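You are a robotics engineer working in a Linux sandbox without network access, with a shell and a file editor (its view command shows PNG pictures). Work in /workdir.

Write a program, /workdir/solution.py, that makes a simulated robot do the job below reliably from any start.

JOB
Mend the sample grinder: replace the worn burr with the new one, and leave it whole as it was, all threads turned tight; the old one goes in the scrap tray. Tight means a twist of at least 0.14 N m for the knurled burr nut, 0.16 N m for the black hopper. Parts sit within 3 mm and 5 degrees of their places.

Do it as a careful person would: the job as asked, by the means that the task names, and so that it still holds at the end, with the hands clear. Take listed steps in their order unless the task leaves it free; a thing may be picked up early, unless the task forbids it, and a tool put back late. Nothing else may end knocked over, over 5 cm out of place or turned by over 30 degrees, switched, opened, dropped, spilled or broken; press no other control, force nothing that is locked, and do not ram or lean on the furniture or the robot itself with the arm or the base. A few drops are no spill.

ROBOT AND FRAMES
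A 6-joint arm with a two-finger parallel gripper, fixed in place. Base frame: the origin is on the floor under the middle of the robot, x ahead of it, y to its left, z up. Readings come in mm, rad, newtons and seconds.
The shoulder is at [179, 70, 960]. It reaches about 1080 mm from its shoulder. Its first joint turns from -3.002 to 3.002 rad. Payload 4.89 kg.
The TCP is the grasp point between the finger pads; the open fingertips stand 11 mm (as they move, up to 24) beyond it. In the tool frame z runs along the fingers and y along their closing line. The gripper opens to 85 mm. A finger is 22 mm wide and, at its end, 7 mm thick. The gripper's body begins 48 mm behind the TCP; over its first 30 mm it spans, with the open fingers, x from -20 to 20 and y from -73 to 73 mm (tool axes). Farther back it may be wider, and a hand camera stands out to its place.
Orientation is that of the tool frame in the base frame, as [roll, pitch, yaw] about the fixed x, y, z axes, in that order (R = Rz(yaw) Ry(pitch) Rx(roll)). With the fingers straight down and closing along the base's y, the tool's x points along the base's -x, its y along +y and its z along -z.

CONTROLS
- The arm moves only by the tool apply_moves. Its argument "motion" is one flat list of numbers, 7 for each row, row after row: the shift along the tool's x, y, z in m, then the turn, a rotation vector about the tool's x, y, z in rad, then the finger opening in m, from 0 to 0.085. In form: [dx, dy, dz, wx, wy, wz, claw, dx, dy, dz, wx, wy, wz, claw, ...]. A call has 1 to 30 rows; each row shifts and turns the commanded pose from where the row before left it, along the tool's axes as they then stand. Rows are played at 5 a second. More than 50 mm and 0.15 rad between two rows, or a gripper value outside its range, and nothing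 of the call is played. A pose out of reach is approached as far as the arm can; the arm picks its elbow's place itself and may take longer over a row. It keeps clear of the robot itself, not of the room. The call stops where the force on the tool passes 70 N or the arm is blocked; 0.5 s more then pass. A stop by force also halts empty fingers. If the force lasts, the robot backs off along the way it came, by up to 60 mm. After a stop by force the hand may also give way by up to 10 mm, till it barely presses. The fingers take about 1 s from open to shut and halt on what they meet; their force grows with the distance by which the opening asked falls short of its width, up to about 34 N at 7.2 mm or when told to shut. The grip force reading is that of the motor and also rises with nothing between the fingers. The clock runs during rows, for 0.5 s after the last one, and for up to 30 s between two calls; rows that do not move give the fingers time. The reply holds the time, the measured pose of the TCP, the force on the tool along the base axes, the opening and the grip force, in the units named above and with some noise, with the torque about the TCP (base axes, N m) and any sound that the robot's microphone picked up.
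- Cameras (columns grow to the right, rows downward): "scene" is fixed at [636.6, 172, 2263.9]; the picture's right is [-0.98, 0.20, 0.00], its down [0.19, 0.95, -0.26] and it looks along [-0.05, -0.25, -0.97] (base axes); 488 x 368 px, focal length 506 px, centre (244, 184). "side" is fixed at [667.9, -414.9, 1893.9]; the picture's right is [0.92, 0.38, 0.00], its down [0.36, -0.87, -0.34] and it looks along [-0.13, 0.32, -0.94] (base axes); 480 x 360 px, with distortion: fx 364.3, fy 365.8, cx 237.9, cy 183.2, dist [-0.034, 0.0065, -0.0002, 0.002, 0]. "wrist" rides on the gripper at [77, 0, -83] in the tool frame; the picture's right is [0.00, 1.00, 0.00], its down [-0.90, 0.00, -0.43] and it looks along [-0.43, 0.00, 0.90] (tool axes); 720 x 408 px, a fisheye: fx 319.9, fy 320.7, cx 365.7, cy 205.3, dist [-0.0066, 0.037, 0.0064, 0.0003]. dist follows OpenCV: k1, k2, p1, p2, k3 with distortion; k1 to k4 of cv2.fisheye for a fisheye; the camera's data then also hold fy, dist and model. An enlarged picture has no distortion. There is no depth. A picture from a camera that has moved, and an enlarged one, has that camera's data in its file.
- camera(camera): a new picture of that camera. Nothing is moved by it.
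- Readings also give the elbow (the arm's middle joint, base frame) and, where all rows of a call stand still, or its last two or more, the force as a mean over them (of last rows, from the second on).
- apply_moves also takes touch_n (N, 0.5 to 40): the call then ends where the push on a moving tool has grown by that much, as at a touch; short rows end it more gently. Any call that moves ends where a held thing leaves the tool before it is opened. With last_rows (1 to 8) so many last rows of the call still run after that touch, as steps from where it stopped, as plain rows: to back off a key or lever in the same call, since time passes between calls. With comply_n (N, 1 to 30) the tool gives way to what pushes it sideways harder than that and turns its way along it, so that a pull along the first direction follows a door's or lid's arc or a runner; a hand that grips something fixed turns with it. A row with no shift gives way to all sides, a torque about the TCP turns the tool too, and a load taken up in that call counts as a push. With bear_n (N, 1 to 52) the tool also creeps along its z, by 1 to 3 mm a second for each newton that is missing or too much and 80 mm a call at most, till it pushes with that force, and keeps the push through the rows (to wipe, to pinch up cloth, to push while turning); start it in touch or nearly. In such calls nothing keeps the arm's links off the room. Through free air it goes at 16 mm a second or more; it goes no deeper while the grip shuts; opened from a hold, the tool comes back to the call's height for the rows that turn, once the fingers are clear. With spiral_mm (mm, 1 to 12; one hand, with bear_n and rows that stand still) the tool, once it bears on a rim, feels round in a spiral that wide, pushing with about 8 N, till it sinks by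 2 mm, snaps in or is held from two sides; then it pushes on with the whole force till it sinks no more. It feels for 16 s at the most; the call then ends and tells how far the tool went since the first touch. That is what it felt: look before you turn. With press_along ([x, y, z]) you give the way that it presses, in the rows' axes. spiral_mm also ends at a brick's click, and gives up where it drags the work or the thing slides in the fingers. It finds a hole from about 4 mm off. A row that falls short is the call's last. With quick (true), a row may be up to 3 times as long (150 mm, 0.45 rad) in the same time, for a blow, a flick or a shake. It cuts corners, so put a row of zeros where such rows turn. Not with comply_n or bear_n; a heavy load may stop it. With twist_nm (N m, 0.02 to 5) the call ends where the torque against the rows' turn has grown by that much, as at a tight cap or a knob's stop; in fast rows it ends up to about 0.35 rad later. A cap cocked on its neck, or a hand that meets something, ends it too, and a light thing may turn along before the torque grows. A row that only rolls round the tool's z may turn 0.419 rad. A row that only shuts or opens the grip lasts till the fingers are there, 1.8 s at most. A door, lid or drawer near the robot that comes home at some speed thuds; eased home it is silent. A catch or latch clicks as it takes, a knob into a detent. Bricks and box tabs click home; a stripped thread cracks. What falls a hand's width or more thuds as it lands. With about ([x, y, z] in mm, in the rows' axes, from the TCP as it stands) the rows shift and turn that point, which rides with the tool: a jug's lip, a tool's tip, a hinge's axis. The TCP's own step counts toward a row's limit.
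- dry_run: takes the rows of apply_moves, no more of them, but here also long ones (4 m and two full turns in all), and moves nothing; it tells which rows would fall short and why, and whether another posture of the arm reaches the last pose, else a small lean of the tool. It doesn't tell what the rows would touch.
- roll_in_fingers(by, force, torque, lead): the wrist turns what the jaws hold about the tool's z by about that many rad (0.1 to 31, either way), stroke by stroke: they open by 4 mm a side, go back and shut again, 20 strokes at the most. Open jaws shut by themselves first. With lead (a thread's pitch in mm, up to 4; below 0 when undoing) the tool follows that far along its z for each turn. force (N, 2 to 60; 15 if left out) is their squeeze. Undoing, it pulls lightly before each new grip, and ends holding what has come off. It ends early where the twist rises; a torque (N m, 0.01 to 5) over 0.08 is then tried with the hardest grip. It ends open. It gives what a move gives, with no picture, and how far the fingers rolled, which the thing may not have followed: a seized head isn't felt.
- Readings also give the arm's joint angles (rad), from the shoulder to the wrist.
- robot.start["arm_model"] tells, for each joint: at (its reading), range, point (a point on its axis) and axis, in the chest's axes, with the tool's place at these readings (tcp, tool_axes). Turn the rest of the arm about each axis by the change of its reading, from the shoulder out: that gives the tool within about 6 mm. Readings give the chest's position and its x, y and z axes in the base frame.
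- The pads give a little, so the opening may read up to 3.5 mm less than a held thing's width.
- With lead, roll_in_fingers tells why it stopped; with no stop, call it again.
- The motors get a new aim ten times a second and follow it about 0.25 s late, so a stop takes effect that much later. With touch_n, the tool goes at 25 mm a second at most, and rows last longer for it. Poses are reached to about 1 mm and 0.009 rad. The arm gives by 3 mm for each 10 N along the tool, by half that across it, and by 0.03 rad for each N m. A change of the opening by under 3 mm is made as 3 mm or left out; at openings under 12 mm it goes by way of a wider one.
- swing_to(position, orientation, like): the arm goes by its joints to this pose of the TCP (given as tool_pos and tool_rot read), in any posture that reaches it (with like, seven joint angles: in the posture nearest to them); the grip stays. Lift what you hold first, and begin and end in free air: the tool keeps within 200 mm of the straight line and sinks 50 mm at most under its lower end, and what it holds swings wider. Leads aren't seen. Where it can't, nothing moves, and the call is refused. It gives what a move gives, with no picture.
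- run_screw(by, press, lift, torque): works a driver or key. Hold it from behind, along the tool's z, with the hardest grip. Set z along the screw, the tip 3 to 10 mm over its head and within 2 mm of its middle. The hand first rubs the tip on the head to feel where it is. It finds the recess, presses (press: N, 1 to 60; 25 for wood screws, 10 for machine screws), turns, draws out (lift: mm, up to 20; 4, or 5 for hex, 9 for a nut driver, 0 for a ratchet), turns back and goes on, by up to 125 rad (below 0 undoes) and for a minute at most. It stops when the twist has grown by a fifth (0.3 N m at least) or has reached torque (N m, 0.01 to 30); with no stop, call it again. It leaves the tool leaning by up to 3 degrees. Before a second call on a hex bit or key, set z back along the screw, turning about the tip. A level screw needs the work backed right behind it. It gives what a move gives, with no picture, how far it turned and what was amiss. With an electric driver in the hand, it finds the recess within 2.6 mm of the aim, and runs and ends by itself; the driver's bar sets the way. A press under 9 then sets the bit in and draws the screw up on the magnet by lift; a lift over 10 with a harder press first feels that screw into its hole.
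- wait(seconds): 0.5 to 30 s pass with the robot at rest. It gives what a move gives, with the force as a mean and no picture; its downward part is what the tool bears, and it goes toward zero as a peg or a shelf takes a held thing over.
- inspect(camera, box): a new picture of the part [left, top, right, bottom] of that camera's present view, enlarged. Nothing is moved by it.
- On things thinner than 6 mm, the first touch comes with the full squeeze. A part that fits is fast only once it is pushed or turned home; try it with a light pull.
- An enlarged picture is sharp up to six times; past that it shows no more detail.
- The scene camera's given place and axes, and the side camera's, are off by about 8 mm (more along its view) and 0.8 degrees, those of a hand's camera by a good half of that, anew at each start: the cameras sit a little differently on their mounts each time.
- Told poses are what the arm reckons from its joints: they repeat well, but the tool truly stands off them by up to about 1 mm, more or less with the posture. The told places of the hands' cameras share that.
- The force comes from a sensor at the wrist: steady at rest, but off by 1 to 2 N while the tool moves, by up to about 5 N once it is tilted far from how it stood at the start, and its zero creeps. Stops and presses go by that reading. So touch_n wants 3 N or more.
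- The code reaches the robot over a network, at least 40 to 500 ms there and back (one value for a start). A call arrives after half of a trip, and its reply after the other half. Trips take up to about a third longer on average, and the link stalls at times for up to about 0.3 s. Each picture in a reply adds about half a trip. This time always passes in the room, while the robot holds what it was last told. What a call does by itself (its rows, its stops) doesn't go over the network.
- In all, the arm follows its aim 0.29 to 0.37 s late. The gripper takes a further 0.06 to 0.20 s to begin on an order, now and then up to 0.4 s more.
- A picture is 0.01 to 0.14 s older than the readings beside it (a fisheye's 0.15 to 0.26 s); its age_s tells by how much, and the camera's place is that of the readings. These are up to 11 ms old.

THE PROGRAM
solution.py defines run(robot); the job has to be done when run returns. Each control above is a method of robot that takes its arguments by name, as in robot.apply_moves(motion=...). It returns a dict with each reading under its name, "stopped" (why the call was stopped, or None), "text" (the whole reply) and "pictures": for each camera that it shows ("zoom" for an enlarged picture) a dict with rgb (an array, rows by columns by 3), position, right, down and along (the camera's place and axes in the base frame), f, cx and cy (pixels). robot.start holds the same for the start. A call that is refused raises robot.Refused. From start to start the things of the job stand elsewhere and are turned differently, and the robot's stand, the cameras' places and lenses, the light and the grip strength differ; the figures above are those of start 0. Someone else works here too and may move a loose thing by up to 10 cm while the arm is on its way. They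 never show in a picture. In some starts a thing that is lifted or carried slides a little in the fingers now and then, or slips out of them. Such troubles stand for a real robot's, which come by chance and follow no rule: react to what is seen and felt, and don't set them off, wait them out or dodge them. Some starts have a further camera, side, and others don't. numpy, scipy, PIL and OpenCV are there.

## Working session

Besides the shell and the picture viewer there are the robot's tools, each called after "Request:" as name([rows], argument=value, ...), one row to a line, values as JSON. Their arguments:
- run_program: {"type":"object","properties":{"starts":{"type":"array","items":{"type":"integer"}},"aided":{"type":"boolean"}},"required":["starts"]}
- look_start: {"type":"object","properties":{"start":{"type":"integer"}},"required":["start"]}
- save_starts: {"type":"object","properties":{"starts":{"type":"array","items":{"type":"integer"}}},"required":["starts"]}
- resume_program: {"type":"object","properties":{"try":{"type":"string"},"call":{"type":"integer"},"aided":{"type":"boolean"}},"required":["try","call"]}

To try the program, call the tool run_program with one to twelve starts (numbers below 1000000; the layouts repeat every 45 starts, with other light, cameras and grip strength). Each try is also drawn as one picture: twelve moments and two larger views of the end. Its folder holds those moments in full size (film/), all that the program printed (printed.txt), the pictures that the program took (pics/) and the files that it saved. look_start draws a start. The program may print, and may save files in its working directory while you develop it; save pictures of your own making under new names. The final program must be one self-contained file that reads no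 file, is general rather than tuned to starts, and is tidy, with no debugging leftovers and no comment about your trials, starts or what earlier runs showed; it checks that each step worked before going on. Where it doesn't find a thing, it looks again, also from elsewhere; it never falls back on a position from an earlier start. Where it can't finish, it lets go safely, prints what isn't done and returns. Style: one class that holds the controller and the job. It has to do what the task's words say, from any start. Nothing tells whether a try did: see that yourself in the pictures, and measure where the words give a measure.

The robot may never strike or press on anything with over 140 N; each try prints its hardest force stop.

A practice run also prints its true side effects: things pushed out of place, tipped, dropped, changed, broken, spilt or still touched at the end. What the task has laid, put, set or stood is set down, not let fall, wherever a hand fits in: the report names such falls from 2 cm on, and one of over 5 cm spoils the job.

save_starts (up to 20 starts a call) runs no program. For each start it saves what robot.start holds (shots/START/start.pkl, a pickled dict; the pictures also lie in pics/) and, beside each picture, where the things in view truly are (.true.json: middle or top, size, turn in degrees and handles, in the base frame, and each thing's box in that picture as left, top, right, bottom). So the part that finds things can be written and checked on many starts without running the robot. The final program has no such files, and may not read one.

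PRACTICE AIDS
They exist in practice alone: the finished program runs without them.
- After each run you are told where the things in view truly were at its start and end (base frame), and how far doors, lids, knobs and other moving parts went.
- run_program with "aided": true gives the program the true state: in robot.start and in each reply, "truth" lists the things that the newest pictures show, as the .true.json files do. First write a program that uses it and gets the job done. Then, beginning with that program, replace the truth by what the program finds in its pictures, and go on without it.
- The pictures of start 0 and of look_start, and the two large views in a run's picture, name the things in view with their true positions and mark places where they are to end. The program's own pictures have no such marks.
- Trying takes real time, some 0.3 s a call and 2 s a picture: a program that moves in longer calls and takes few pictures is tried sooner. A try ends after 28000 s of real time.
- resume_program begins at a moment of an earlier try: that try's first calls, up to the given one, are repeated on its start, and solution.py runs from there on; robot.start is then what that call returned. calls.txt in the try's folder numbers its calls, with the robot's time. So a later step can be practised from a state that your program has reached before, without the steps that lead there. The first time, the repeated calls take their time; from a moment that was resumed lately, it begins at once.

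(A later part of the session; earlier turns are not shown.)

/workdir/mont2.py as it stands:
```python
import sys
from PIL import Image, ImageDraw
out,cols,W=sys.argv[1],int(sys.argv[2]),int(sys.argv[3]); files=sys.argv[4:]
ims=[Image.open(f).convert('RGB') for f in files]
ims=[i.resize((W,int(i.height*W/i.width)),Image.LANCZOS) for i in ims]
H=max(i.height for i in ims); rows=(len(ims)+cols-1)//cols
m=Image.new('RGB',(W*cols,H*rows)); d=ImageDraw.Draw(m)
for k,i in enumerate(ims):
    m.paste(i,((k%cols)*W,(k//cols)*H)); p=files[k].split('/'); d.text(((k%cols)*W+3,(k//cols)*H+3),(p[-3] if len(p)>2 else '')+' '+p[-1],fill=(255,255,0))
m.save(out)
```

Request:
run_program(starts=[3,6,7,8,9,10,11,14,15,17,18,19], aided=true)

```text
start 3: the program ran to its end; ended at 945 s after 423 calls; force stops 0; side effects: none; picture: runs/019_start3/film.png
truly, at the start (base frame, mm): sample grinder middle [563.0, -220.0, 999.0], turned -166.0 degrees; new burr middle [438.0, -292.0, 922.0], turned 66.0 degrees; red cutting ring middle [568.0, -242.0, 1061.0], turned -166.0 degrees; knurled burr nut middle [568.0, -242.0, 1084.0], turned -166.0 degrees; black hopper middle [568.0, -242.0, 1088.0], turned -166.0 degrees; worn burr middle [568.0, -242.0, 1065.0], turned -166.0 degrees; scrap top [731.0, -112.0, 914.0], turned -179.0 degrees; grinder leaflet middle [604.0, -437.0, 1043.0], turned -177.0 degrees
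truly, at the end (base frame, mm): sample grinder middle [563.0, -220.0, 999.0], turned -166.0 degrees; new burr middle [568.0, -242.0, 1065.0], turned 80.0 degrees; black hopper middle [568.0, -242.0, 1089.0], turned 75.0 degrees; worn burr middle [724.0, -107.0, 926.0], turned -77.0 degrees; scrap top [730.0, -112.0, 914.0], turned -179.0 degrees; scrap tray middle [730.0, -112.0, 921.0], turned -179.0 degrees; grinder leaflet middle [604.0, -437.0, 1043.0], turned -177.0 degrees; tea towel middle [1051.0, -320.0, 911.0], its own corners [[846.0, -162.0, 911.0], [843.0, -463.0, 911.0], [1246.0, -472.0, 911.0], [1248.0, -171.0, 911.0]], 100% lying open; top sink unit drawer middle [796.0, -272.0, 777.0], slid to 0.0 (shut 0.0, open 475.0)
truly, parts that move: top sink unit drawer slides from 0 (shut) to 475 (open) mm: 0 at the start, 0 to 0 on the way, 0 at the end; second sink unit drawer slides from 0 (shut) to 475 (open) mm: 0 at the start, 0 to 0 on the way, 0 at the end
Trying again: the worn burr slipped out of the fingers.
Trying again: the worn burr was not seen in the tray.
The grinder is mended.
cpu 110

start 6: the program ran to its end; ended at 632 s after 291 calls; force stops 0; side effects: none; picture: runs/019_start6/film.png
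truly, at the start (base frame, mm): sample grinder middle [630.0, -262.0, 999.0], turned -136.0 degrees; new burr middle [644.0, -75.0, 922.0], turned -118.0 degrees; red cutting ring middle [646.0, -278.0, 1061.0], turned -136.0 degrees; knurled burr nut middle [646.0, -278.0, 1084.0], turned -136.0 degrees; black hopper middle [646.0, -278.0, 1088.0], turned -136.0 degrees; worn burr middle [646.0, -278.0, 1065.0], turned -136.0 degrees; scrap top [866.0, -239.0, 914.0], turned 155.0 degrees
truly, at the end (base frame, mm): sample grinder middle [630.0, -262.0, 999.0], turned -136.0 degrees; new burr middle [646.0, -278.0, 1065.0], turned -134.0 degrees; black hopper middle [646.0, -278.0, 1089.0], turned 96.0 degrees; worn burr middle [870.0, -247.0, 926.0], turned 148.0 degrees; scrap top [866.0, -239.0, 914.0], turned 155.0 degrees; scrap tray middle [866.0, -239.0, 921.0], turned 155.0 degrees; grinder leaflet middle [700.0, -507.0, 1043.0], turned -173.0 degrees; tea towel middle [1151.0, -320.0, 911.0], its own corners [[946.0, -162.0, 911.0], [943.0, -463.0, 911.0], [1346.0, -472.0, 911.0], [1348.0, -171.0, 911.0]], 100% lying open; top sink unit drawer middle [896.0, -272.0, 777.0], slid to 0.0 (shut 0.0, open 475.0)
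truly, parts that move: top sink unit drawer slides from 0 (shut) to 475 (open) mm: 0 at the start, 0 to 0 on the way, 0 at the end; second sink unit drawer slides from 0 (shut) to 475 (open) mm: 0 at the start, 0 to 0 on the way, 0 at the end
Trying again: the new burr is no longer where it was.
The grinder is mended.
cpu 11

start 7: the program ran to its end; ended at 589 s after 304 calls; force stops 0; side effects: none; picture: runs/019_start7/film.png
truly, at the start (base frame, mm): sample grinder middle [650.0, -340.0, 999.0], turned 177.0 degrees; new burr middle [648.0, -166.0, 922.0], turned -175.0 degrees; red cutting ring middle [649.0, -363.0, 1061.0], turned 177.0 degrees; knurled burr nut middle [649.0, -363.0, 1084.0], turned 177.0 degrees; black hopper middle [649.0, -363.0, 1088.0], turned 177.0 degrees; scrap top [759.0, -165.0, 914.0], turned -150.0 degrees
truly, at the end (base frame, mm): sample grinder middle [650.0, -340.0, 999.0], turned 177.0 degrees; new burr middle [649.0, -363.0, 1065.0], turned 173.0 degrees; red cutting ring middle [649.0, -363.0, 1061.0], turned 172.0 degrees; knurled burr nut middle [649.0, -363.0, 1084.0], turned 123.0 degrees; black hopper middle [649.0, -363.0, 1089.0], turned -5.0 degrees; worn burr middle [764.0, -168.0, 926.0], turned 158.0 degrees; scrap top [759.0, -165.0, 914.0], turned -150.0 degrees; scrap tray middle [759.0, -165.0, 921.0], turned -150.0 degrees; top sink unit drawer middle [846.0, -322.0, 777.0], slid to 0.0 (shut 0.0, open 475.0); tea towel middle [1101.0, -370.0, 911.0], its own corners [[896.0, -212.0, 911.0], [893.0, -513.0, 911.0], [1296.0, -522.0, 911.0], [1298.0, -221.0, 911.0]], 100% lying open; grinder leaflet middle [642.0, -558.0, 1043.0], turned 177.0 degrees
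truly, parts that move: top sink unit drawer slides from 0 (shut) to 475 (open) mm: 0 at the start, 0 to 0 on the way, 0 at the end; second sink unit drawer slides from 0 (shut) to 475 (open) mm: 0 at the start, 0 to 0 on the way, 0 at the end
Trying again: the ring slipped out of the fingers.
The grinder is mended.
cpu 11

start 8: the program ran to its end; ended at 643 s after 312 calls; force stops 0; side effects: none; picture: runs/019_start8/film.png
truly, at the start (base frame, mm): sample grinder middle [579.0, -315.0, 999.0], turned 149.0 degrees; new burr middle [447.0, -169.0, 922.0], turned -106.0 degrees; red cutting ring middle [568.0, -334.0, 1061.0], turned 149.0 degrees; knurled burr nut middle [568.0, -334.0, 1084.0], turned 149.0 degrees; black hopper middle [568.0, -334.0, 1088.0], turned 149.0 degrees; worn burr middle [568.0, -334.0, 1065.0], turned 149.0 degrees; scrap top [813.0, -286.0, 914.0], turned 159.0 degrees
truly, at the end (base frame, mm): sample grinder middle [579.0, -315.0, 999.0], turned 149.0 degrees; new burr middle [568.0, -334.0, 1065.0], turned -109.0 degrees; knurled burr nut middle [567.0, -334.0, 1084.0], turned -178.0 degrees; black hopper middle [567.0, -334.0, 1089.0], turned 26.0 degrees; worn burr middle [815.0, -295.0, 926.0], turned 95.0 degrees; scrap top [813.0, -286.0, 914.0], turned 159.0 degrees; scrap tray middle [813.0, -286.0, 921.0], turned 159.0 degrees; tea towel middle [1101.0, -420.0, 911.0], its own corners [[896.0, -262.0, 911.0], [893.0, -563.0, 911.0], [1296.0, -572.0, 911.0], [1298.0, -271.0, 911.0]], 100% lying open; grinder leaflet middle [670.0, -618.0, 1043.0], turned 179.0 degrees; top sink unit drawer middle [846.0, -372.0, 777.0], slid to 0.0 (shut 0.0, open 475.0)
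truly, parts that move: top sink unit drawer slides from 0 (shut) to 475 (open) mm: 0 at the start, 0 to 0 on the way, 0 at the end; second sink unit drawer slides from 0 (shut) to 475 (open) mm: 0 at the start, 0 to 0 on the way, 0 at the end
The grinder is mended.
cpu 11

start 9: the program ran to its end; ended at 695 s after 349 calls; force stops 0; side effects: none; picture: runs/019_start9/film.png
truly, at the start (base frame, mm): sample grinder middle [782.0, -317.0, 999.0], turned -174.0 degrees; new burr middle [454.0, -386.0, 922.0], turned 140.0 degrees; red cutting ring middle [785.0, -339.0, 1061.0], turned -174.0 degrees; knurled burr nut middle [785.0, -339.0, 1084.0], turned -174.0 degrees; black hopper middle [785.0, -339.0, 1088.0], turned -174.0 degrees; worn burr middle [785.0, -339.0, 1065.0], turned -174.0 degrees; scrap top [602.0, -249.0, 914.0], turned 150.0 degrees
truly, at the end (base frame, mm): sample grinder middle [782.0, -317.0, 999.0], turned -174.0 degrees; new burr middle [785.0, -339.0, 1065.0], turned 163.0 degrees; red cutting ring middle [785.0, -339.0, 1061.0], turned 46.0 degrees; knurled burr nut middle [785.0, -339.0, 1084.0], turned 173.0 degrees; black hopper middle [785.0, -339.0, 1089.0], turned 80.0 degrees; worn burr middle [609.0, -256.0, 926.0], turned 109.0 degrees; scrap top [602.0, -249.0, 914.0], turned 150.0 degrees; scrap tray middle [602.0, -249.0, 921.0], turned 150.0 degrees; grinder leaflet middle [664.0, -606.0, 1043.0], turned -176.0 degrees; top sink unit drawer middle [846.0, -372.0, 777.0], slid to 0.0 (shut 0.0, open 475.0)
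truly, parts that move: top sink unit drawer slides from 0 (shut) to 475 (open) mm: 0 at the start, 0 to 0 on the way, 0 at the end; second sink unit drawer slides from 0 (shut) to 475 (open) mm: 0 at the start, 0 to 0 on the way, 0 at the end
Trying again: the ring slipped out of the fingers.
Trying again: the ring is no longer where it was.
Trying again: the hopper slipped out of the fingers.
The grinder is mended.
cpu 29

start 10: the program ran to its end; ended at 715 s after 297 calls; force stops 0; side effects: none; picture: runs/019_start10/film.png
truly, at the start (base frame, mm): sample grinder middle [749.0, -298.0, 999.0], turned 177.0 degrees; new burr middle [627.0, -246.0, 922.0], turned 57.0 degrees; red cutting ring middle [748.0, -321.0, 1061.0], turned 177.0 degrees; knurled burr nut middle [748.0, -321.0, 1084.0], turned 177.0 degrees; black hopper middle [748.0, -321.0, 1088.0], turned 177.0 degrees; worn burr middle [748.0, -321.0, 1065.0], turned 177.0 degrees; scrap top [907.0, -341.0, 914.0], turned -172.0 degrees
truly, at the end (base frame, mm): sample grinder middle [749.0, -298.0, 999.0], turned 177.0 degrees; new burr middle [748.0, -321.0, 1065.0], turned 57.0 degrees; knurled burr nut middle [748.0, -321.0, 1084.0], turned 133.0 degrees; black hopper middle [748.0, -321.0, 1089.0], turned 52.0 degrees; worn burr middle [912.0, -352.0, 926.0], turned 65.0 degrees; scrap top [909.0, -345.0, 914.0], turned -172.0 degrees; scrap tray middle [909.0, -345.0, 921.0], turned -172.0 degrees; grinder leaflet middle [743.0, -584.0, 1043.0], turned 176.0 degrees; tea towel middle [1201.0, -420.0, 911.0], its own corners [[996.0, -262.0, 911.0], [993.0, -563.0, 911.0], [1396.0, -572.0, 911.0], [1398.0, -271.0, 911.0]], 100% lying open; top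 sink unit drawer middle [946.0, -372.0, 777.0], slid to 0.0 (shut 0.0, open 475.0)
truly, parts that move: top sink unit drawer slides from 0 (shut) to 475 (open) mm: 0 at the start, 0 to 0 on the way, 0 at the end
The grinder is mended.
cpu 9

start 11: the program ran to its end; ended at 587 s after 296 calls; force stops 0; side effects: none; picture: runs/019_start11/film.png
truly, at the start (base frame, mm): sample grinder middle [775.0, -230.0, 999.0], turned 162.0 degrees; new burr middle [657.0, -141.0, 922.0], turned 82.0 degrees; red cutting ring middle [768.0, -252.0, 1061.0], turned 162.0 degrees; knurled burr nut middle [768.0, -252.0, 1084.0], turned 162.0 degrees; black hopper middle [768.0, -252.0, 1088.0], turned 162.0 degrees; scrap top [951.0, -163.0, 914.0], turned 178.0 degrees
truly, at the end (base frame, mm): sample grinder middle [775.0, -230.0, 999.0], turned 162.0 degrees; new burr middle [768.0, -251.0, 1065.0], turned 77.0 degrees; black hopper middle [768.0, -252.0, 1089.0], turned 39.0 degrees; worn burr middle [958.0, -168.0, 926.0], turned 104.0 degrees; scrap top [951.0, -163.0, 914.0], turned 178.0 degrees; scrap tray middle [951.0, -163.0, 921.0], turned 178.0 degrees; grinder leaflet middle [798.0, -483.0, 1043.0], turned 177.0 degrees; top sink unit drawer middle [996.0, -272.0, 777.0], slid to 0.0 (shut 0.0, open 475.0); tea towel middle [1251.0, -320.0, 911.0], its own corners [[1046.0, -162.0, 911.0], [1043.0, -463.0, 911.0], [1446.0, -472.0, 911.0], [1448.0, -171.0, 911.0]], 100% lying open
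truly, parts that move: top sink unit drawer slides from 0 (shut) to 475 (open) mm: 0 at the start, 0 to 0 on the way, 0 at the end; second sink unit drawer slides from 0 (shut) to 475 (open) mm: 0 at the start, 0 to 0 on the way, 0 at the end
Trying again: the ring is no longer where it was.
The grinder is mended.
cpu 10

start 14: the program ran to its end; ended at 671 s after 355 calls; force stops 0; side effects: none; picture: runs/019_start14/film.png
truly, at the start (base frame, mm): sample grinder middle [464.0, -253.0, 999.0], turned -178.0 degrees; new burr middle [679.0, -103.0, 922.0], turned 166.0 degrees; red cutting ring middle [465.0, -276.0, 1061.0], turned -178.0 degrees; knurled burr nut middle [465.0, -275.0, 1084.0], turned -178.0 degrees; black hopper middle [465.0, -275.0, 1088.0], turned -178.0 degrees; worn burr middle [465.0, -276.0, 1065.0], turned -178.0 degrees; scrap top [592.0, -152.0, 914.0], turned 93.0 degrees; grinder leaflet middle [604.0, -500.0, 1043.0], turned -174.0 degrees
truly, at the end (base frame, mm): sample grinder middle [464.0, -253.0, 999.0], turned -178.0 degrees; new burr middle [465.0, -276.0, 1065.0], turned 138.0 degrees; red cutting ring middle [465.0, -276.0, 1061.0], turned 137.0 degrees; knurled burr nut middle [465.0, -275.0, 1084.0], turned 113.0 degrees; black hopper middle [465.0, -275.0, 1089.0], turned 60.0 degrees; worn burr middle [598.0, -160.0, 926.0], turned -141.0 degrees; scrap top [592.0, -152.0, 914.0], turned 93.0 degrees; scrap tray middle [592.0, -152.0, 921.0], turned 93.0 degrees; grinder leaflet middle [604.0, -500.0, 1043.0], turned -174.0 degrees; top sink unit drawer middle [796.0, -272.0, 777.0], slid to 0.0 (shut 0.0, open 475.0)
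truly, parts that move: top sink unit drawer slides from 0 (shut) to 475 (open) mm: 0 at the start, 0 to 0 on the way, 0 at the end; second sink unit drawer slides from 0 (shut) to 475 (open) mm: 0 at the start, 0 to 0 on the way, 0 at the end
The grinder is mended.
cpu 10

start 15: the program ran to its end; ended at 561 s after 293 calls; force stops 0; side effects: none; picture: runs/019_start15/film.png
truly, at the start (base frame, mm): sample grinder middle [774.0, -298.0, 999.0], turned 179.0 degrees; new burr middle [648.0, -104.0, 922.0], turned 122.0 degrees; red cutting ring middle [774.0, -321.0, 1061.0], turned 179.0 degrees; knurled burr nut middle [774.0, -321.0, 1084.0], turned 179.0 degrees; black hopper middle [774.0, -321.0, 1088.0], turned 179.0 degrees; worn burr middle [774.0, -321.0, 1065.0], turned 179.0 degrees; scrap top [756.0, -106.0, 914.0], turned -172.0 degrees
truly, at the end (base frame, mm): sample grinder middle [774.0, -298.0, 999.0], turned 179.0 degrees; new burr middle [773.0, -321.0, 1065.0], turned 110.0 degrees; red cutting ring middle [774.0, -321.0, 1061.0], turned 179.0 degrees; knurled burr nut middle [774.0, -321.0, 1084.0], turned 42.0 degrees; black hopper middle [774.0, -321.0, 1089.0], turned 32.0 degrees; worn burr middle [762.0, -109.0, 926.0], turned 143.0 degrees; scrap top [756.0, -106.0, 914.0], turned -172.0 degrees; scrap tray middle [756.0, -106.0, 921.0], turned -172.0 degrees; top sink unit drawer middle [896.0, -272.0, 777.0], slid to 0.0 (shut 0.0, open 475.0); grinder leaflet middle [688.0, -507.0, 1043.0], turned -180.0 degrees
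truly, parts that move: top sink unit drawer slides from 0 (shut) to 475 (open) mm: 0 at the start, 0 to 0 on the way, 0 at the end; second sink unit drawer slides from 0 (shut) to 475 (open) mm: 0 at the start, 0 to 0 on the way, 0 at the end
The grinder is mended.
cpu 10

start 17: the program ran to its end; ended at 616 s after 294 calls; force stops 0; side effects: none; picture: runs/019_start17/film.png
truly, at the start (base frame, mm): sample grinder middle [637.0, -320.0, 999.0], turned 158.0 degrees; new burr middle [737.0, -148.0, 922.0], turned 81.0 degrees; red cutting ring middle [629.0, -341.0, 1061.0], turned 158.0 degrees; knurled burr nut middle [629.0, -341.0, 1084.0], turned 158.0 degrees; black hopper middle [629.0, -341.0, 1088.0], turned 158.0 degrees; worn burr middle [629.0, -341.0, 1065.0], turned 158.0 degrees; scrap top [828.0, -260.0, 914.0], turned -151.0 degrees
truly, at the end (base frame, mm): sample grinder middle [637.0, -320.0, 999.0], turned 158.0 degrees; new burr middle [628.0, -341.0, 1065.0], turned 63.0 degrees; red cutting ring middle [629.0, -341.0, 1061.0], turned 43.0 degrees; knurled burr nut middle [629.0, -341.0, 1084.0], turned 26.0 degrees; black hopper middle [629.0, -341.0, 1089.0], turned -13.0 degrees; worn burr middle [833.0, -262.0, 926.0], turned 138.0 degrees; scrap top [828.0, -260.0, 914.0], turned -151.0 degrees; scrap tray middle [828.0, -260.0, 921.0], turned -151.0 degrees; grinder leaflet middle [704.0, -552.0, 1043.0], turned -176.0 degrees; tea towel middle [1151.0, -370.0, 911.0], its own corners [[946.0, -212.0, 911.0], [943.0, -513.0, 911.0], [1346.0, -522.0, 911.0], [1348.0, -221.0, 911.0]], 100% lying open; top sink unit drawer middle [896.0, -322.0, 777.0], slid to 0.0 (shut 0.0, open 475.0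)
truly, parts that move: top sink unit drawer slides from 0 (shut) to 475 (open) mm: 0 at the start, 0 to 0 on the way, 0 at the end; second sink unit drawer slides from 0 (shut) to 475 (open) mm: 0 at the start, 0 to 0 on the way, 0 at the end
The grinder is mended.
cpu 10

start 18: the program ran to its end; ended at 611 s after 305 calls; force stops 0; side effects: none; picture: runs/019_start18/film.png
truly, at the start (base frame, mm): sample grinder middle [658.0, -249.0, 999.0], turned -179.0 degrees; new burr middle [654.0, -79.0, 922.0], turned -89.0 degrees; red cutting ring middle [658.0, -272.0, 1061.0], turned -179.0 degrees; knurled burr nut middle [658.0, -272.0, 1084.0], turned -179.0 degrees; black hopper middle [658.0, -272.0, 1088.0], turned -179.0 degrees; scrap top [811.0, -248.0, 914.0], turned 147.0 degrees
truly, at the end (base frame, mm): sample grinder middle [658.0, -249.0, 999.0], turned -179.0 degrees; new burr middle [659.0, -272.0, 1065.0], turned -106.0 degrees; red cutting ring middle [658.0, -272.0, 1061.0], turned -180.0 degrees; knurled burr nut middle [658.0, -272.0, 1084.0], turned 168.0 degrees; black hopper middle [658.0, -272.0, 1089.0], turned 10.0 degrees; worn burr middle [818.0, -253.0, 926.0], turned 68.0 degrees; scrap top [811.0, -248.0, 914.0], turned 147.0 degrees; scrap tray middle [811.0, -248.0, 921.0], turned 147.0 degrees; tea towel middle [1101.0, -320.0, 911.0], its own corners [[896.0, -162.0, 911.0], [893.0, -463.0, 911.0], [1296.0, -472.0, 911.0], [1298.0, -171.0, 911.0]], 100% lying open; grinder leaflet middle [653.0, -518.0, 1043.0], turned 178.0 degrees; top sink unit drawer middle [846.0, -272.0, 777.0], slid to 0.0 (shut 0.0, open 475.0)
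truly, parts that move: top sink unit drawer slides from 0 (shut) to 475 (open) mm: 0 at the start, 0 to 0 on the way, 0 at the end; second sink unit drawer slides from 0 (shut) to 475 (open) mm: 0 at the start, 0 to 0 on the way, 0 at the end
Trying again: the nut is no longer where it was.
The grinder is mended.
cpu 10

start 19: the program ran to its end; ended at 688 s after 309 calls; force stops 0; side effects: none; picture: runs/019_start19/film.png
truly, at the start (base frame, mm): sample grinder middle [659.0, -352.0, 999.0], turned 171.0 degrees; new burr middle [825.0, -490.0, 922.0], turned -162.0 degrees; red cutting ring middle [655.0, -375.0, 1061.0], turned 171.0 degrees; knurled burr nut middle [655.0, -375.0, 1084.0], turned 171.0 degrees; black hopper middle [655.0, -375.0, 1088.0], turned 171.0 degrees; scrap top [869.0, -330.0, 914.0], turned 178.0 degrees
truly, at the end (base frame, mm): sample grinder middle [659.0, -352.0, 999.0], turned 171.0 degrees; new burr middle [656.0, -374.0, 1065.0], turned -165.0 degrees; red cutting ring middle [655.0, -375.0, 1061.0], turned 171.0 degrees; knurled burr nut middle [655.0, -375.0, 1084.0], turned 169.0 degrees; black hopper middle [655.0, -375.0, 1089.0], turned 47.0 degrees; worn burr middle [875.0, -339.0, 926.0], turned 116.0 degrees; scrap top [869.0, -330.0, 914.0], turned 178.0 degrees; scrap tray middle [869.0, -330.0, 921.0], turned 178.0 degrees; grinder leaflet middle [755.0, -657.0, 1043.0], turned 177.0 degrees; top sink unit drawer middle [946.0, -422.0, 777.0], slid to 0.0 (shut 0.0, open 475.0); tea towel middle [1201.0, -470.0, 911.0], its own corners [[996.0, -312.0, 911.0], [993.0, -613.0, 911.0], [1396.0, -622.0, 911.0], [1398.0, -321.0, 911.0]], 100% lying open
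truly, parts that move: top sink unit drawer slides from 0 (shut) to 475 (open) mm: 0 at the start, 0 to 0 on the way, 0 at the end; second sink unit drawer slides from 0 (shut) to 475 (open) mm: 0 at the start, 0 to 0 on the way, 0 at the end
Trying again: the nut slipped out of the fingers.
The grinder is mended.
cpu 30
```

```bash
cd /workdir && for s in 3 6 7 8 9 10 11 14 15 17 18 19; do echo -n "$s: "; awk '/> tighten/{if(t)printf "%s %s(n=%d) ",n,t,c; n=$5; t="";c=0} /\. torque/{t=$5;c++} END{printf "%s %s(n=%d)",n,t,c}' runs/019_start$s/log.txt; grep -c 'out of reach' runs/019_start$s/log.txt | sed 's/^/ reach:/' | tr '\n' ' '; grep -c spiral runs/019_start$s/log.txt | sed 's/^/spiral:/'; done; echo; grep -A45 '> discard' runs/019_start3/log.txt | head -75 | cut -c1-190; echo; grep -A14 '> discard' runs/019_start10/log.txt | head -24| cut -c1-190
```

```text
3: nut (0.240)(n=13) hopper (0.285)(n=5) reach:0 spiral:0
6: nut (0.240)(n=5) hopper (0.270)(n=6) reach:0 spiral:0
7: nut (0.235)(n=12) hopper (0.280)(n=6) reach:0 spiral:0
8: nut (0.020)(n=30) hopper (0.265)(n=5) reach:0 spiral:0
9: nut (0.255)(n=21) hopper (0.260)(n=3) reach:0 spiral:0
10: nut (0.220)(n=17) hopper (0.250)(n=5) reach:0 spiral:0
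11: nut (0.285)(n=12) hopper (0.275)(n=4) reach:0 spiral:0
14: nut (0.070)(n=30) nut (0.085)(n=30) hopper (0.265)(n=5) reach:0 spiral:1
15: nut (0.245)(n=6) hopper (0.250)(n=5) reach:0 spiral:0
17: nut (0.230)(n=9) hopper (0.280)(n=6) reach:0 spiral:1
18: nut (0.240)(n=20) hopper (0.250)(n=4) reach:0 spiral:0
19: nut (0.255)(n=10) hopper (0.250)(n=5) reach:0 spiral:0

 116  244.4 > discard worn burr
 116  244.4 > find_tray
 118  249.5 < find_tray tray (736.3 -118.4 922.5) 0.64 true [731.0, -112.0, 914.0]
 118  249.5 > look_at_grinder (0.0)
 120  252.7    m neck r=0.88 q=1.00 c=(568.4 -242.3 1056.4) n=(0.0 0.0) vs axis(0.1 -0.0 -0.8) (-0.23 -0.28)True
 120  252.7 < look_at_grinder axis (568.3 -242.3 910.5)
 124  262.7 > put_in_tray
 124  262.7 > set_down (736.3 -118.4 914.5) (-1.2)
 125  265.4    ~ {} heard: thud | stopped in row 9: the held thing left the tool p (672.2 -303.3 1079.4) F (0.0 -0.1 -0.1) op 23.7
 125  265.4 ! set_down InterruptedError('the worn burr slipped out of the fingers')
 125  265.4 ! put_in_tray InterruptedError('the worn burr slipped out of the fingers')
 125  265.4 ! discard InterruptedError('the worn burr slipped out of the fingers')
 125  265.4 > clear_hand
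 127  268.4 > discard worn burr
 127  268.4 > find_tray
 129  271.9 < find_tray tray (736.3 -114.4 922.5) 0.62 true [731.0, -112.0, 914.0]
 130  271.9    m worn burr r=0.21 q=0.35 c=(766.9 -85.6 941.8) n=(0.0 0.0) err(-68.1 193.4 5.8) truetilt 110 (-0.16 -0.24)False
 138  290.0    lie worn burr score 0.30 c=(766.0 -89.7 925.3) n=(0.17 -0.92 -0.34) tilt 110 err (-69.0 189.3 1.3) truetilt 110 yaw -116.0
 138  290.0 > find_tray
 140  309.6 < find_tray tray (736.3 -118.4 922.5) 0.65 true [731.0, -112.0, 914.0]
 140  309.6 > pick worn burr
 140  309.6 > find_loose worn burr
 150  330.2    lie worn burr score 0.41 c=(620.3 -276.9 927.3) n=(-0.42 0.84 -0.34) tilt 110 err (-214.7 2.1 3.3) truetilt 110 yaw -116.0
 150  330.2 > changes worn burr
 166  376.4    m worn burr r=0.94 q=1.00 c=(436.4 -295.5 929.5) n=(0.0 0.0) err(-398.6 -16.5 -6.5) truetilt 110 (-0.16 -0.20)False
 167  376.4    m worn burr r=0.38 q=0.43 c=(629.8 -193.3 912.1) n=(0.0 0.0) err(-205.2 85.7 -23.9) truetilt 110 (-0.06 -0.04)False
 175  394.5    lie worn burr score 0.41 c=(513.4 -216.2 925.3) n=(-0.92 0.17 -0.34) tilt 110 err (-321.6 62.8 1.3) truetilt 110 yaw -116.0
 185  430.5    lie worn burr score 0.70 c=(834.7 -279.0 925.3) n=(-0.84 0.42 -0.34) tilt 110 err (-0.3 -0.0 1.3) truetilt 110 yaw -116.0
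 185  430.5 > turn_over worn burr
 189  456.9 > lay_down
 191  466.1    ~ {'touch_n': 4.0} stopped in row 13: touch p (555.2 -66.0 936.5) F (0.9 2.1 -1.9) op 32.4
 197  475.3    m worn burr r=0.84 q=0.94 c=(550.4 -74.1 931.1) n=(0.0 0.0) err(1.4 -1.1 -2.9) truetilt 0 (0.25 0.35)True
 205  493.2    lie worn burr score 0.95 c=(549.6 -73.8 922.5) n=(0.00 0.00 1.00) tilt 0 err (0.6 -0.8 0.5) truetilt 0 yaw -68.0
 207  511.6    m worn burr r=0.85 q=0.99 c=(550.2 -75.1 932.5) n=(0.0 0.0) err(1.2 -2.1 -1.5) truetilt 0 (0.26 0.39)True
 211  520.0 > put_in_tray
 211  520.0 > set_down (736.3 -118.4 914.5) (-1.2)
 212  523.2 > look_in_hand
 213  523.2    m worn burr r=0.84 q=1.00 c=(736.6 -118.3 962.6) n=(-0.3 -1.5) err(0.7 0.0 0.6) truetilt 0 (0.25 0.37)True
 213  523.2 < look_in_hand True foot (0.7 0.4 27.4) n (-1.3 -0.2)
 214  526.5    ~ {'touch_n': 4.0} stopped in row 12: touch p (736.4 -118.6 942.4) F (0.0 -1.0 0.1) op 32.4
 216  529.0 > find_tray
 218  533.0 < find_tray tray (772.3 -282.4 922.5) 0.57 true [731.0, -112.0, 914.0]
 219  533.0    m worn burr r=0.21 q=0.47 c=(733.0 -288.3 943.3) n=(0.0 0.0) err(-3.0 -170.3 5.3) truetilt 0 (0.01 0.01)False
 227  550.8    lie worn burr score 0.34 c=(802.0 -310.4 925.2) n=(0.75 -0.57 -0.34) tilt 110 err (66.0 -192.4 -0.8) truetilt 0 yaw -90.0
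 227  550.8 ! discard InterruptedError('the worn burr was not seen in the tray')
 227  550.8 > clear_hand
 229  568.7 > discard worn burr
 229  568.7 > find_tray
 233  577.6 < find_tray tray (772.3 -246.4 922.5) 0.68 true [731.0, -112.0, 914.0]
 234  577.6    m worn burr r=0.34 q=0.60 c=(761.6 -277.9 939.9) n=(0.0 0.0) err(25.6 -159.9 1.9) truetilt 0 (0.06 0.10)False
 242  593.8    lie worn burr score 0.35 c=(764.6 -230.2 925.3) n=(0.09 0.94 -0.34) tilt 110 err (28.6 -112.2 -0.7) truetilt 0 yaw -90.0
 242  593.8 > find_tray
 246  617.4 < find_tray tray (724.3 -106.4 922.5) 0.78 true [731.0, -112.0, 914.0]
 246  617.4 > pick worn burr
 246  617.4 > find_loose worn burr
 249  621.0    m worn burr r=0.89 q=0.94 c=(737.4 -119.1 934.7) n=(0.0 0.0) err(1.4 -1.1 -3.3) truetilt 0 (0.26 0.42)True
 251  626.1    m worn burr r=0.89 q=0.93 c=(736.9 -118.0 937.0) n=(0.0 0.0) err(0.9 0.0 -1.0) truetilt 0 (0.28 0.50)True
 255  634.3 > put_in_tray
 255  634.3 > set_down (724.3 -106.4 914.5) (1.8)
 256  636.2 > look_in_hand
 257  636.2    m worn burr r=0.82 q=1.00 c=(724.3 -107.6 965.7) n=(0.0 2.5) err(0.3 -0.1 -0.2) truetilt 0 (0.24 0.34)True
 257  636.2 < look_in_hand True foot (-2.0 -0.5 28.2) n (14.6 0.3)
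 258  639.9    ~ {'touch_n': 4.0} stopped in row 14: touch p (724.9 -101.1 939.9) F (0.1 0.0 -1.4) op 33.9
 260  642.5 > find_tray
 262  647.4 < find_tray tray (736.3 -118.4 922.5) 0.69 true [730.0, -112.0, 914.0]
 263  647.4    m worn burr r=0.79 q=0.99 c=(724.5 -108.0 933.7) n=(0.0 0.0) err(0.5 -1.0 -4.3) truetilt 0 (0.26 0.42)True
 263  647.4 > fit new burr
 263  647.4 > look_at_grinder
 265  650.9    m neck r=0.87 q=1.00 c=(568.3 -242.4 1056.4) n=(0.0 0.0) vs axis(-0.0 -0.1 -0.8) (-0.18 -0.28)True
 265  650.9 < look_at_grinder axis (568.3 -242.3 910.5)
 265  650.9 > pick new burr
 265  650.9 > find_loose new burr
 268  653.6    m new burr r=0.86 q=1.00 c=(438.5 -293.7 929.7) n=(0.0 0.0) err(0.5 -1.7 -4.3) truetilt 0 (-0.17 -0.23)True
 270  657.8    m new burr r=0.93 q=1.00 c=(439.6 -292.1 932.0) n=(0.0 0.0) err(1.6 -0.1 -2.0) truetilt 0 (-0.33 -0.31)True
 275  671.0 > look_in_hand

 116  294.8 > discard worn burr
 116  294.8 > find_tray
 118  299.6 < find_tray tray (911.5 -348.9 921.0) 0.81 true [907.0, -341.0, 914.0]
 118  299.6 > look_at_grinder (0.0)
 120  303.1    m neck r=0.88 q=1.00 c=(747.6 -320.9 1054.3) n=(0.0 0.0) vs axis(-0.1 0.0 -1.3) (-0.19 -0.28)True
 120  303.1 < look_at_grinder axis (747.5 -320.8 909.0)
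 124  315.9 > put_in_tray
 124  315.9 > set_down (911.5 -348.9 913.0) (-2.1)
 125  322.7 > look_in_hand
 126  322.7    m worn burr r=0.79 q=0.99 c=(908.6 -347.0 959.6) n=(-6.8 3.4) err(-0.9 -0.7 -2.3) truetilt 7 (0.25 0.36)True
 126  322.7 < look_in_hand True foot (0.3 -0.0 27.7) n (-1.0 0.1)
 127  327.0    ~ {'touch_n': 4.0} stopped in row 12: touch p (908.6 -347.6 941.6) F (1.0 -0.3 0.8) op 32.5
 129  330.3 > find_tray
 131  335.6 < find_tray tray (915.5 -352.9 921.0) 0.79 true [909.0, -345.0, 914.0]
 132  335.6    m worn burr r=0.91 q=0.97 c=(913.1 -353.4 932.4) n=(0.0 0.0) err(1.1 -1.4 -5.6) truetilt 0 (0.24 0.32)True
--
 292  705.1 > discard worn burr
 292  705.1 > find_tray
 294  709.3 < find_tray tray (915.5 -352.9 921.0) 0.75 true [909.0, -345.0, 914.0]
 295  709.3    m worn burr r=0.90 q=0.97 c=(913.1 -353.2 932.7) n=(0.0 0.0) err(1.1 -1.2 -5.3) truetilt 0 (0.24 0.32)True
 295  709.3 > clear_hand
```

```bash
cd /workdir && for s in 8 14 9 18; do echo "== $s"; awk '/> screw_on nut/{p=1} /> fit ring/{p=0} p' runs/019_start$s/log.txt | awk '/\. torque/{printf "%s ",$5; next} {print substr($0,1,150)}' | tr -d '()' | tail -9; done; for s in 3 10 14 19; do ls runs/019_start$s/pics | grep wrist.png | tr '\n' ' '; echo; done
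```

```text
== 8
 184  403.1    roll 5.5 p-axis -0.4 0.2 196.1 F -0.1 0.8 1.2 Tz 0.03 op 20.9 gf 20.2
 189  416.0    roll 5.5 p-axis -0.3 0.4 195.2 F -0.3 0.4 0.5 Tz 0.03 op 20.2 gf 18.9
 195  433.2    roll 5.5 p-axis -0.4 0.2 194.2 F 0.0 0.2 1.1 Tz 0.04 op 20.5 gf 19.2
 201  451.4    roll 5.5 p-axis -0.4 0.4 193.0 F -0.5 0.7 1.3 Tz 0.03 op 20.9 gf 19.2
 206  464.1    ~ {'twist_nm': 0.08} stopped in row 17: the torque grew by the amount asked p 567.5 -334.2 1103.5 F 0.3 1.5 1.0 op 20.2
 206  464.1    roll 5.5 p-axis -0.2 0.3 192.8 F 0.3 1.5 1.0 Tz -0.08 op 20.2 gf 18.3
 206  464.1    . stop at 0.000
 206  464.1 > tighten nut
0.080 0.090 0.120 0.130 0.100 0.060 0.050 0.010 -0.020 0.080 0.160 0.190 0.200 0.130 0.130 0.120 0.130 0.120 0.120 0.100 0.110 0.070 0.090 0.070 0.070 0.060 0.040 0.040 0.020 0.020  246  507.6    m nut r=0.79 q=0.93 c=568.0 -334.9 1090.5 n=0.0 0.0 err-0.0 -0.9 -1.0 truetilt 0 0.08 0.86True
== 14
 208  458.4    ~ {'twist_nm': 0.08} stopped in row 15: the torque grew by the amount asked p 464.8 -275.2 1102.7 F 0.6 0.5 -0.1 op 20.0
 208  458.4    roll 5.5 p-axis 0.0 0.0 192.7 F 0.6 0.5 -0.1 Tz -0.13 op 20.0 gf 16.6
 208  458.4    . stop at 0.082
 208  458.4 > tighten nut
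0.060 0.040 0.020 0.000 -0.030 0.070 0.090 0.120 0.150 0.160 0.120 0.110 0.100 0.090 0.070 0.060 -0.020 0.020 0.020 -0.010 -0.020 0.090 0.150 0.160 0.120 0.040 0.080 0.070 0.060 0.070  249  503.5    ~ {'twist_nm': 0.08} stopped in row 2: the torque grew by the amount asked p 465.1 -275.0 1103.7 F 0.4 0.6 -0.3 op 20.8
 249  503.5    roll 5.5 p-axis 0.3 0.2 193.7 F 0.4 0.6 -0.3 Tz -0.05 op 20.8 gf 17.0
 249  503.5    . stop at 0.082
 249  503.5 > tighten nut
0.155 0.145 0.125 0.095 0.095 0.075 0.065 0.045 0.045 -0.005 -0.025 0.085 0.155 0.175 0.145 0.155 0.115 0.135 0.115 0.105 0.085 0.075 0.075 0.065 0.035 0.025 0.015 -0.015 -0.015 0.085  289  545.9    m nut r=0.79 q=0.93 c=465.4 -275.2 1090.1 n=0.0 0.0 err0.4 -0.2 -1.4 truetilt 0 0.08 0.86True
== 9
 204  425.3    roll 5.5 p-axis -0.0 -0.3 197.2 F -0.4 0.5 1.3 Tz 0.02 op 20.8 gf 23.7
 209  436.5    roll 5.5 p-axis -0.0 -0.3 195.4 F -0.3 0.1 0.0 Tz 0.02 op 20.8 gf 23.9
 214  448.4    roll 5.5 p-axis 0.1 -0.1 194.3 F -0.2 -0.1 0.1 Tz 0.02 op 20.8 gf 24.8
 220  466.5    roll 5.5 p-axis -0.2 -0.1 193.1 F -0.1 0.5 0.1 Tz 0.03 op 20.0 gf 28.5
 226  481.9    ~ {'twist_nm': 0.08} stopped in row 4: the torque grew by the amount asked p 784.8 -339.4 1101.6 F -0.6 0.4 -0.1 op 20.0
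 226  481.9    roll 5.5 p-axis -0.1 -0.1 191.9 F -0.6 0.4 -0.1 Tz -0.13 op 20.0 gf 23.1
 226  481.9    . stop at 0.000
 226  481.9 > tighten nut
0.195 0.145 0.155 0.165 0.125 0.125 0.125 0.095 0.085 0.085 0.085 0.055 0.045 0.015 -0.005 0.065 0.095 0.115 0.175 0.205 0.255  257  513.2    m nut r=0.74 q=0.93 c=785.5 -339.5 1090.1 n=0.0 0.0 err0.5 -0.5 -1.4 truetilt 0 0.09 0.97True
== 18
 189  397.8    roll 5.5 p-axis 0.1 -0.1 197.2 F 0.5 -0.2 0.4 Tz 0.04 op 20.4 gf 30.2
 194  409.5    roll 5.5 p-axis -0.0 -0.1 196.3 F 1.8 1.0 2.7 Tz 0.02 op 19.9 gf 27.0
 199  421.1    roll 5.5 p-axis 0.1 0.0 195.0 F 2.1 0.9 0.3 Tz 0.04 op 20.8 gf 28.9
 205  437.8    roll 5.5 p-axis -0.0 0.2 193.6 F 1.7 0.8 0.0 Tz 0.04 op 20.8 gf 28.3
 210  450.0    ~ {'twist_nm': 0.08} stopped in row 15: the torque grew by the amount asked p 658.2 -272.2 1103.8 F 0.5 -0.8 0.2 op 19.9
 210  450.0    roll 5.5 p-axis -0.4 0.1 193.5 F 0.5 -0.8 0.2 Tz -0.04 op 19.9 gf 28.5
 210  450.0    . stop at 0.000
 210  450.0 > tighten nut
0.130 0.160 0.200 0.170 0.170 0.140 0.150 0.120 0.110 0.110 0.100 0.080 0.060 0.030 0.060 0.110 0.120 0.130 0.210 0.240  240  481.3    m nut r=0.80 q=0.93 c=658.9 -272.5 1091.6 n=0.0 0.0 err0.9 -0.5 0.1 truetilt 0 0.08 0.83True
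000_wrist.png 004_wrist.png 008_wrist.png 011_wrist.png 015_wrist.png 018_wrist.png 033_wrist.png 036_wrist.png 039_wrist.png 042_wrist.png 077_wrist.png 093_wrist.png 147_wrist.png 159_wrist.png 172_wrist.png 174_wrist.png 187_wrist.png 189_wrist.png 191_wrist.png 193_wrist.png 196_wrist.png 198_wrist.png 200_wrist.png 214_wrist.png 235_wrist.png 258_wrist.png 273_wrist.png 275_wrist.png 287_wrist.png 289_wrist.png 291_wrist.png 306_wrist.png 311_wrist.png 331_wrist.png 409_wrist.png 429_wrist.png 471_wrist.png 
000_wrist.png 005_wrist.png 009_wrist.png 013_wrist.png 017_wrist.png 021_wrist.png 036_wrist.png 039_wrist.png 042_wrist.png 045_wrist.png 080_wrist.png 097_wrist.png 151_wrist.png 166_wrist.png 171_wrist.png 192_wrist.png 279_wrist.png 301_wrist.png 342_wrist.png 
000_wrist.png 004_wrist.png 008_wrist.png 011_wrist.png 015_wrist.png 018_wrist.png 033_wrist.png 036_wrist.png 039_wrist.png 042_wrist.png 076_wrist.png 093_wrist.png 147_wrist.png 162_wrist.png 167_wrist.png 194_wrist.png 336_wrist.png 356_wrist.png 398_wrist.png 
000_wrist.png 004_wrist.png 008_wrist.png 012_wrist.png 015_wrist.png 019_wrist.png 035_wrist.png 037_wrist.png 040_wrist.png 043_wrist.png 077_wrist.png 093_wrist.png 147_wrist.png 161_wrist.png 167_wrist.png 188_wrist.png 201_wrist.png 288_wrist.png 309_wrist.png 351_wrist.png 
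```

```bash
cd /workdir && grep -h heard runs/019_*/log.txt | cut -c1-140; python3 mont2.py m.png 3 500 runs/019_start3/pics/{147,258,273,275,289}_wrist.png runs/019_start10/pics/151_wrist.png runs/019_start{14,19}/pics/147_wrist.png runs/019_start6/pics/$(ls runs/019_start6/pics | grep wrist.png | tail -1)
```

```text
 125  265.4    ~ {} heard: thud | stopped in row 9: the held thing left the tool p (672.2 -303.3 1079.4) F (0.0 -0.1 -0.1) op 23.7
  67  133.7    ~ {} heard: thud | stopped in row 13: the held thing left the tool p (676.2 -464.1 1044.8) F (0.0 0.1 0.2) op 42.8
```

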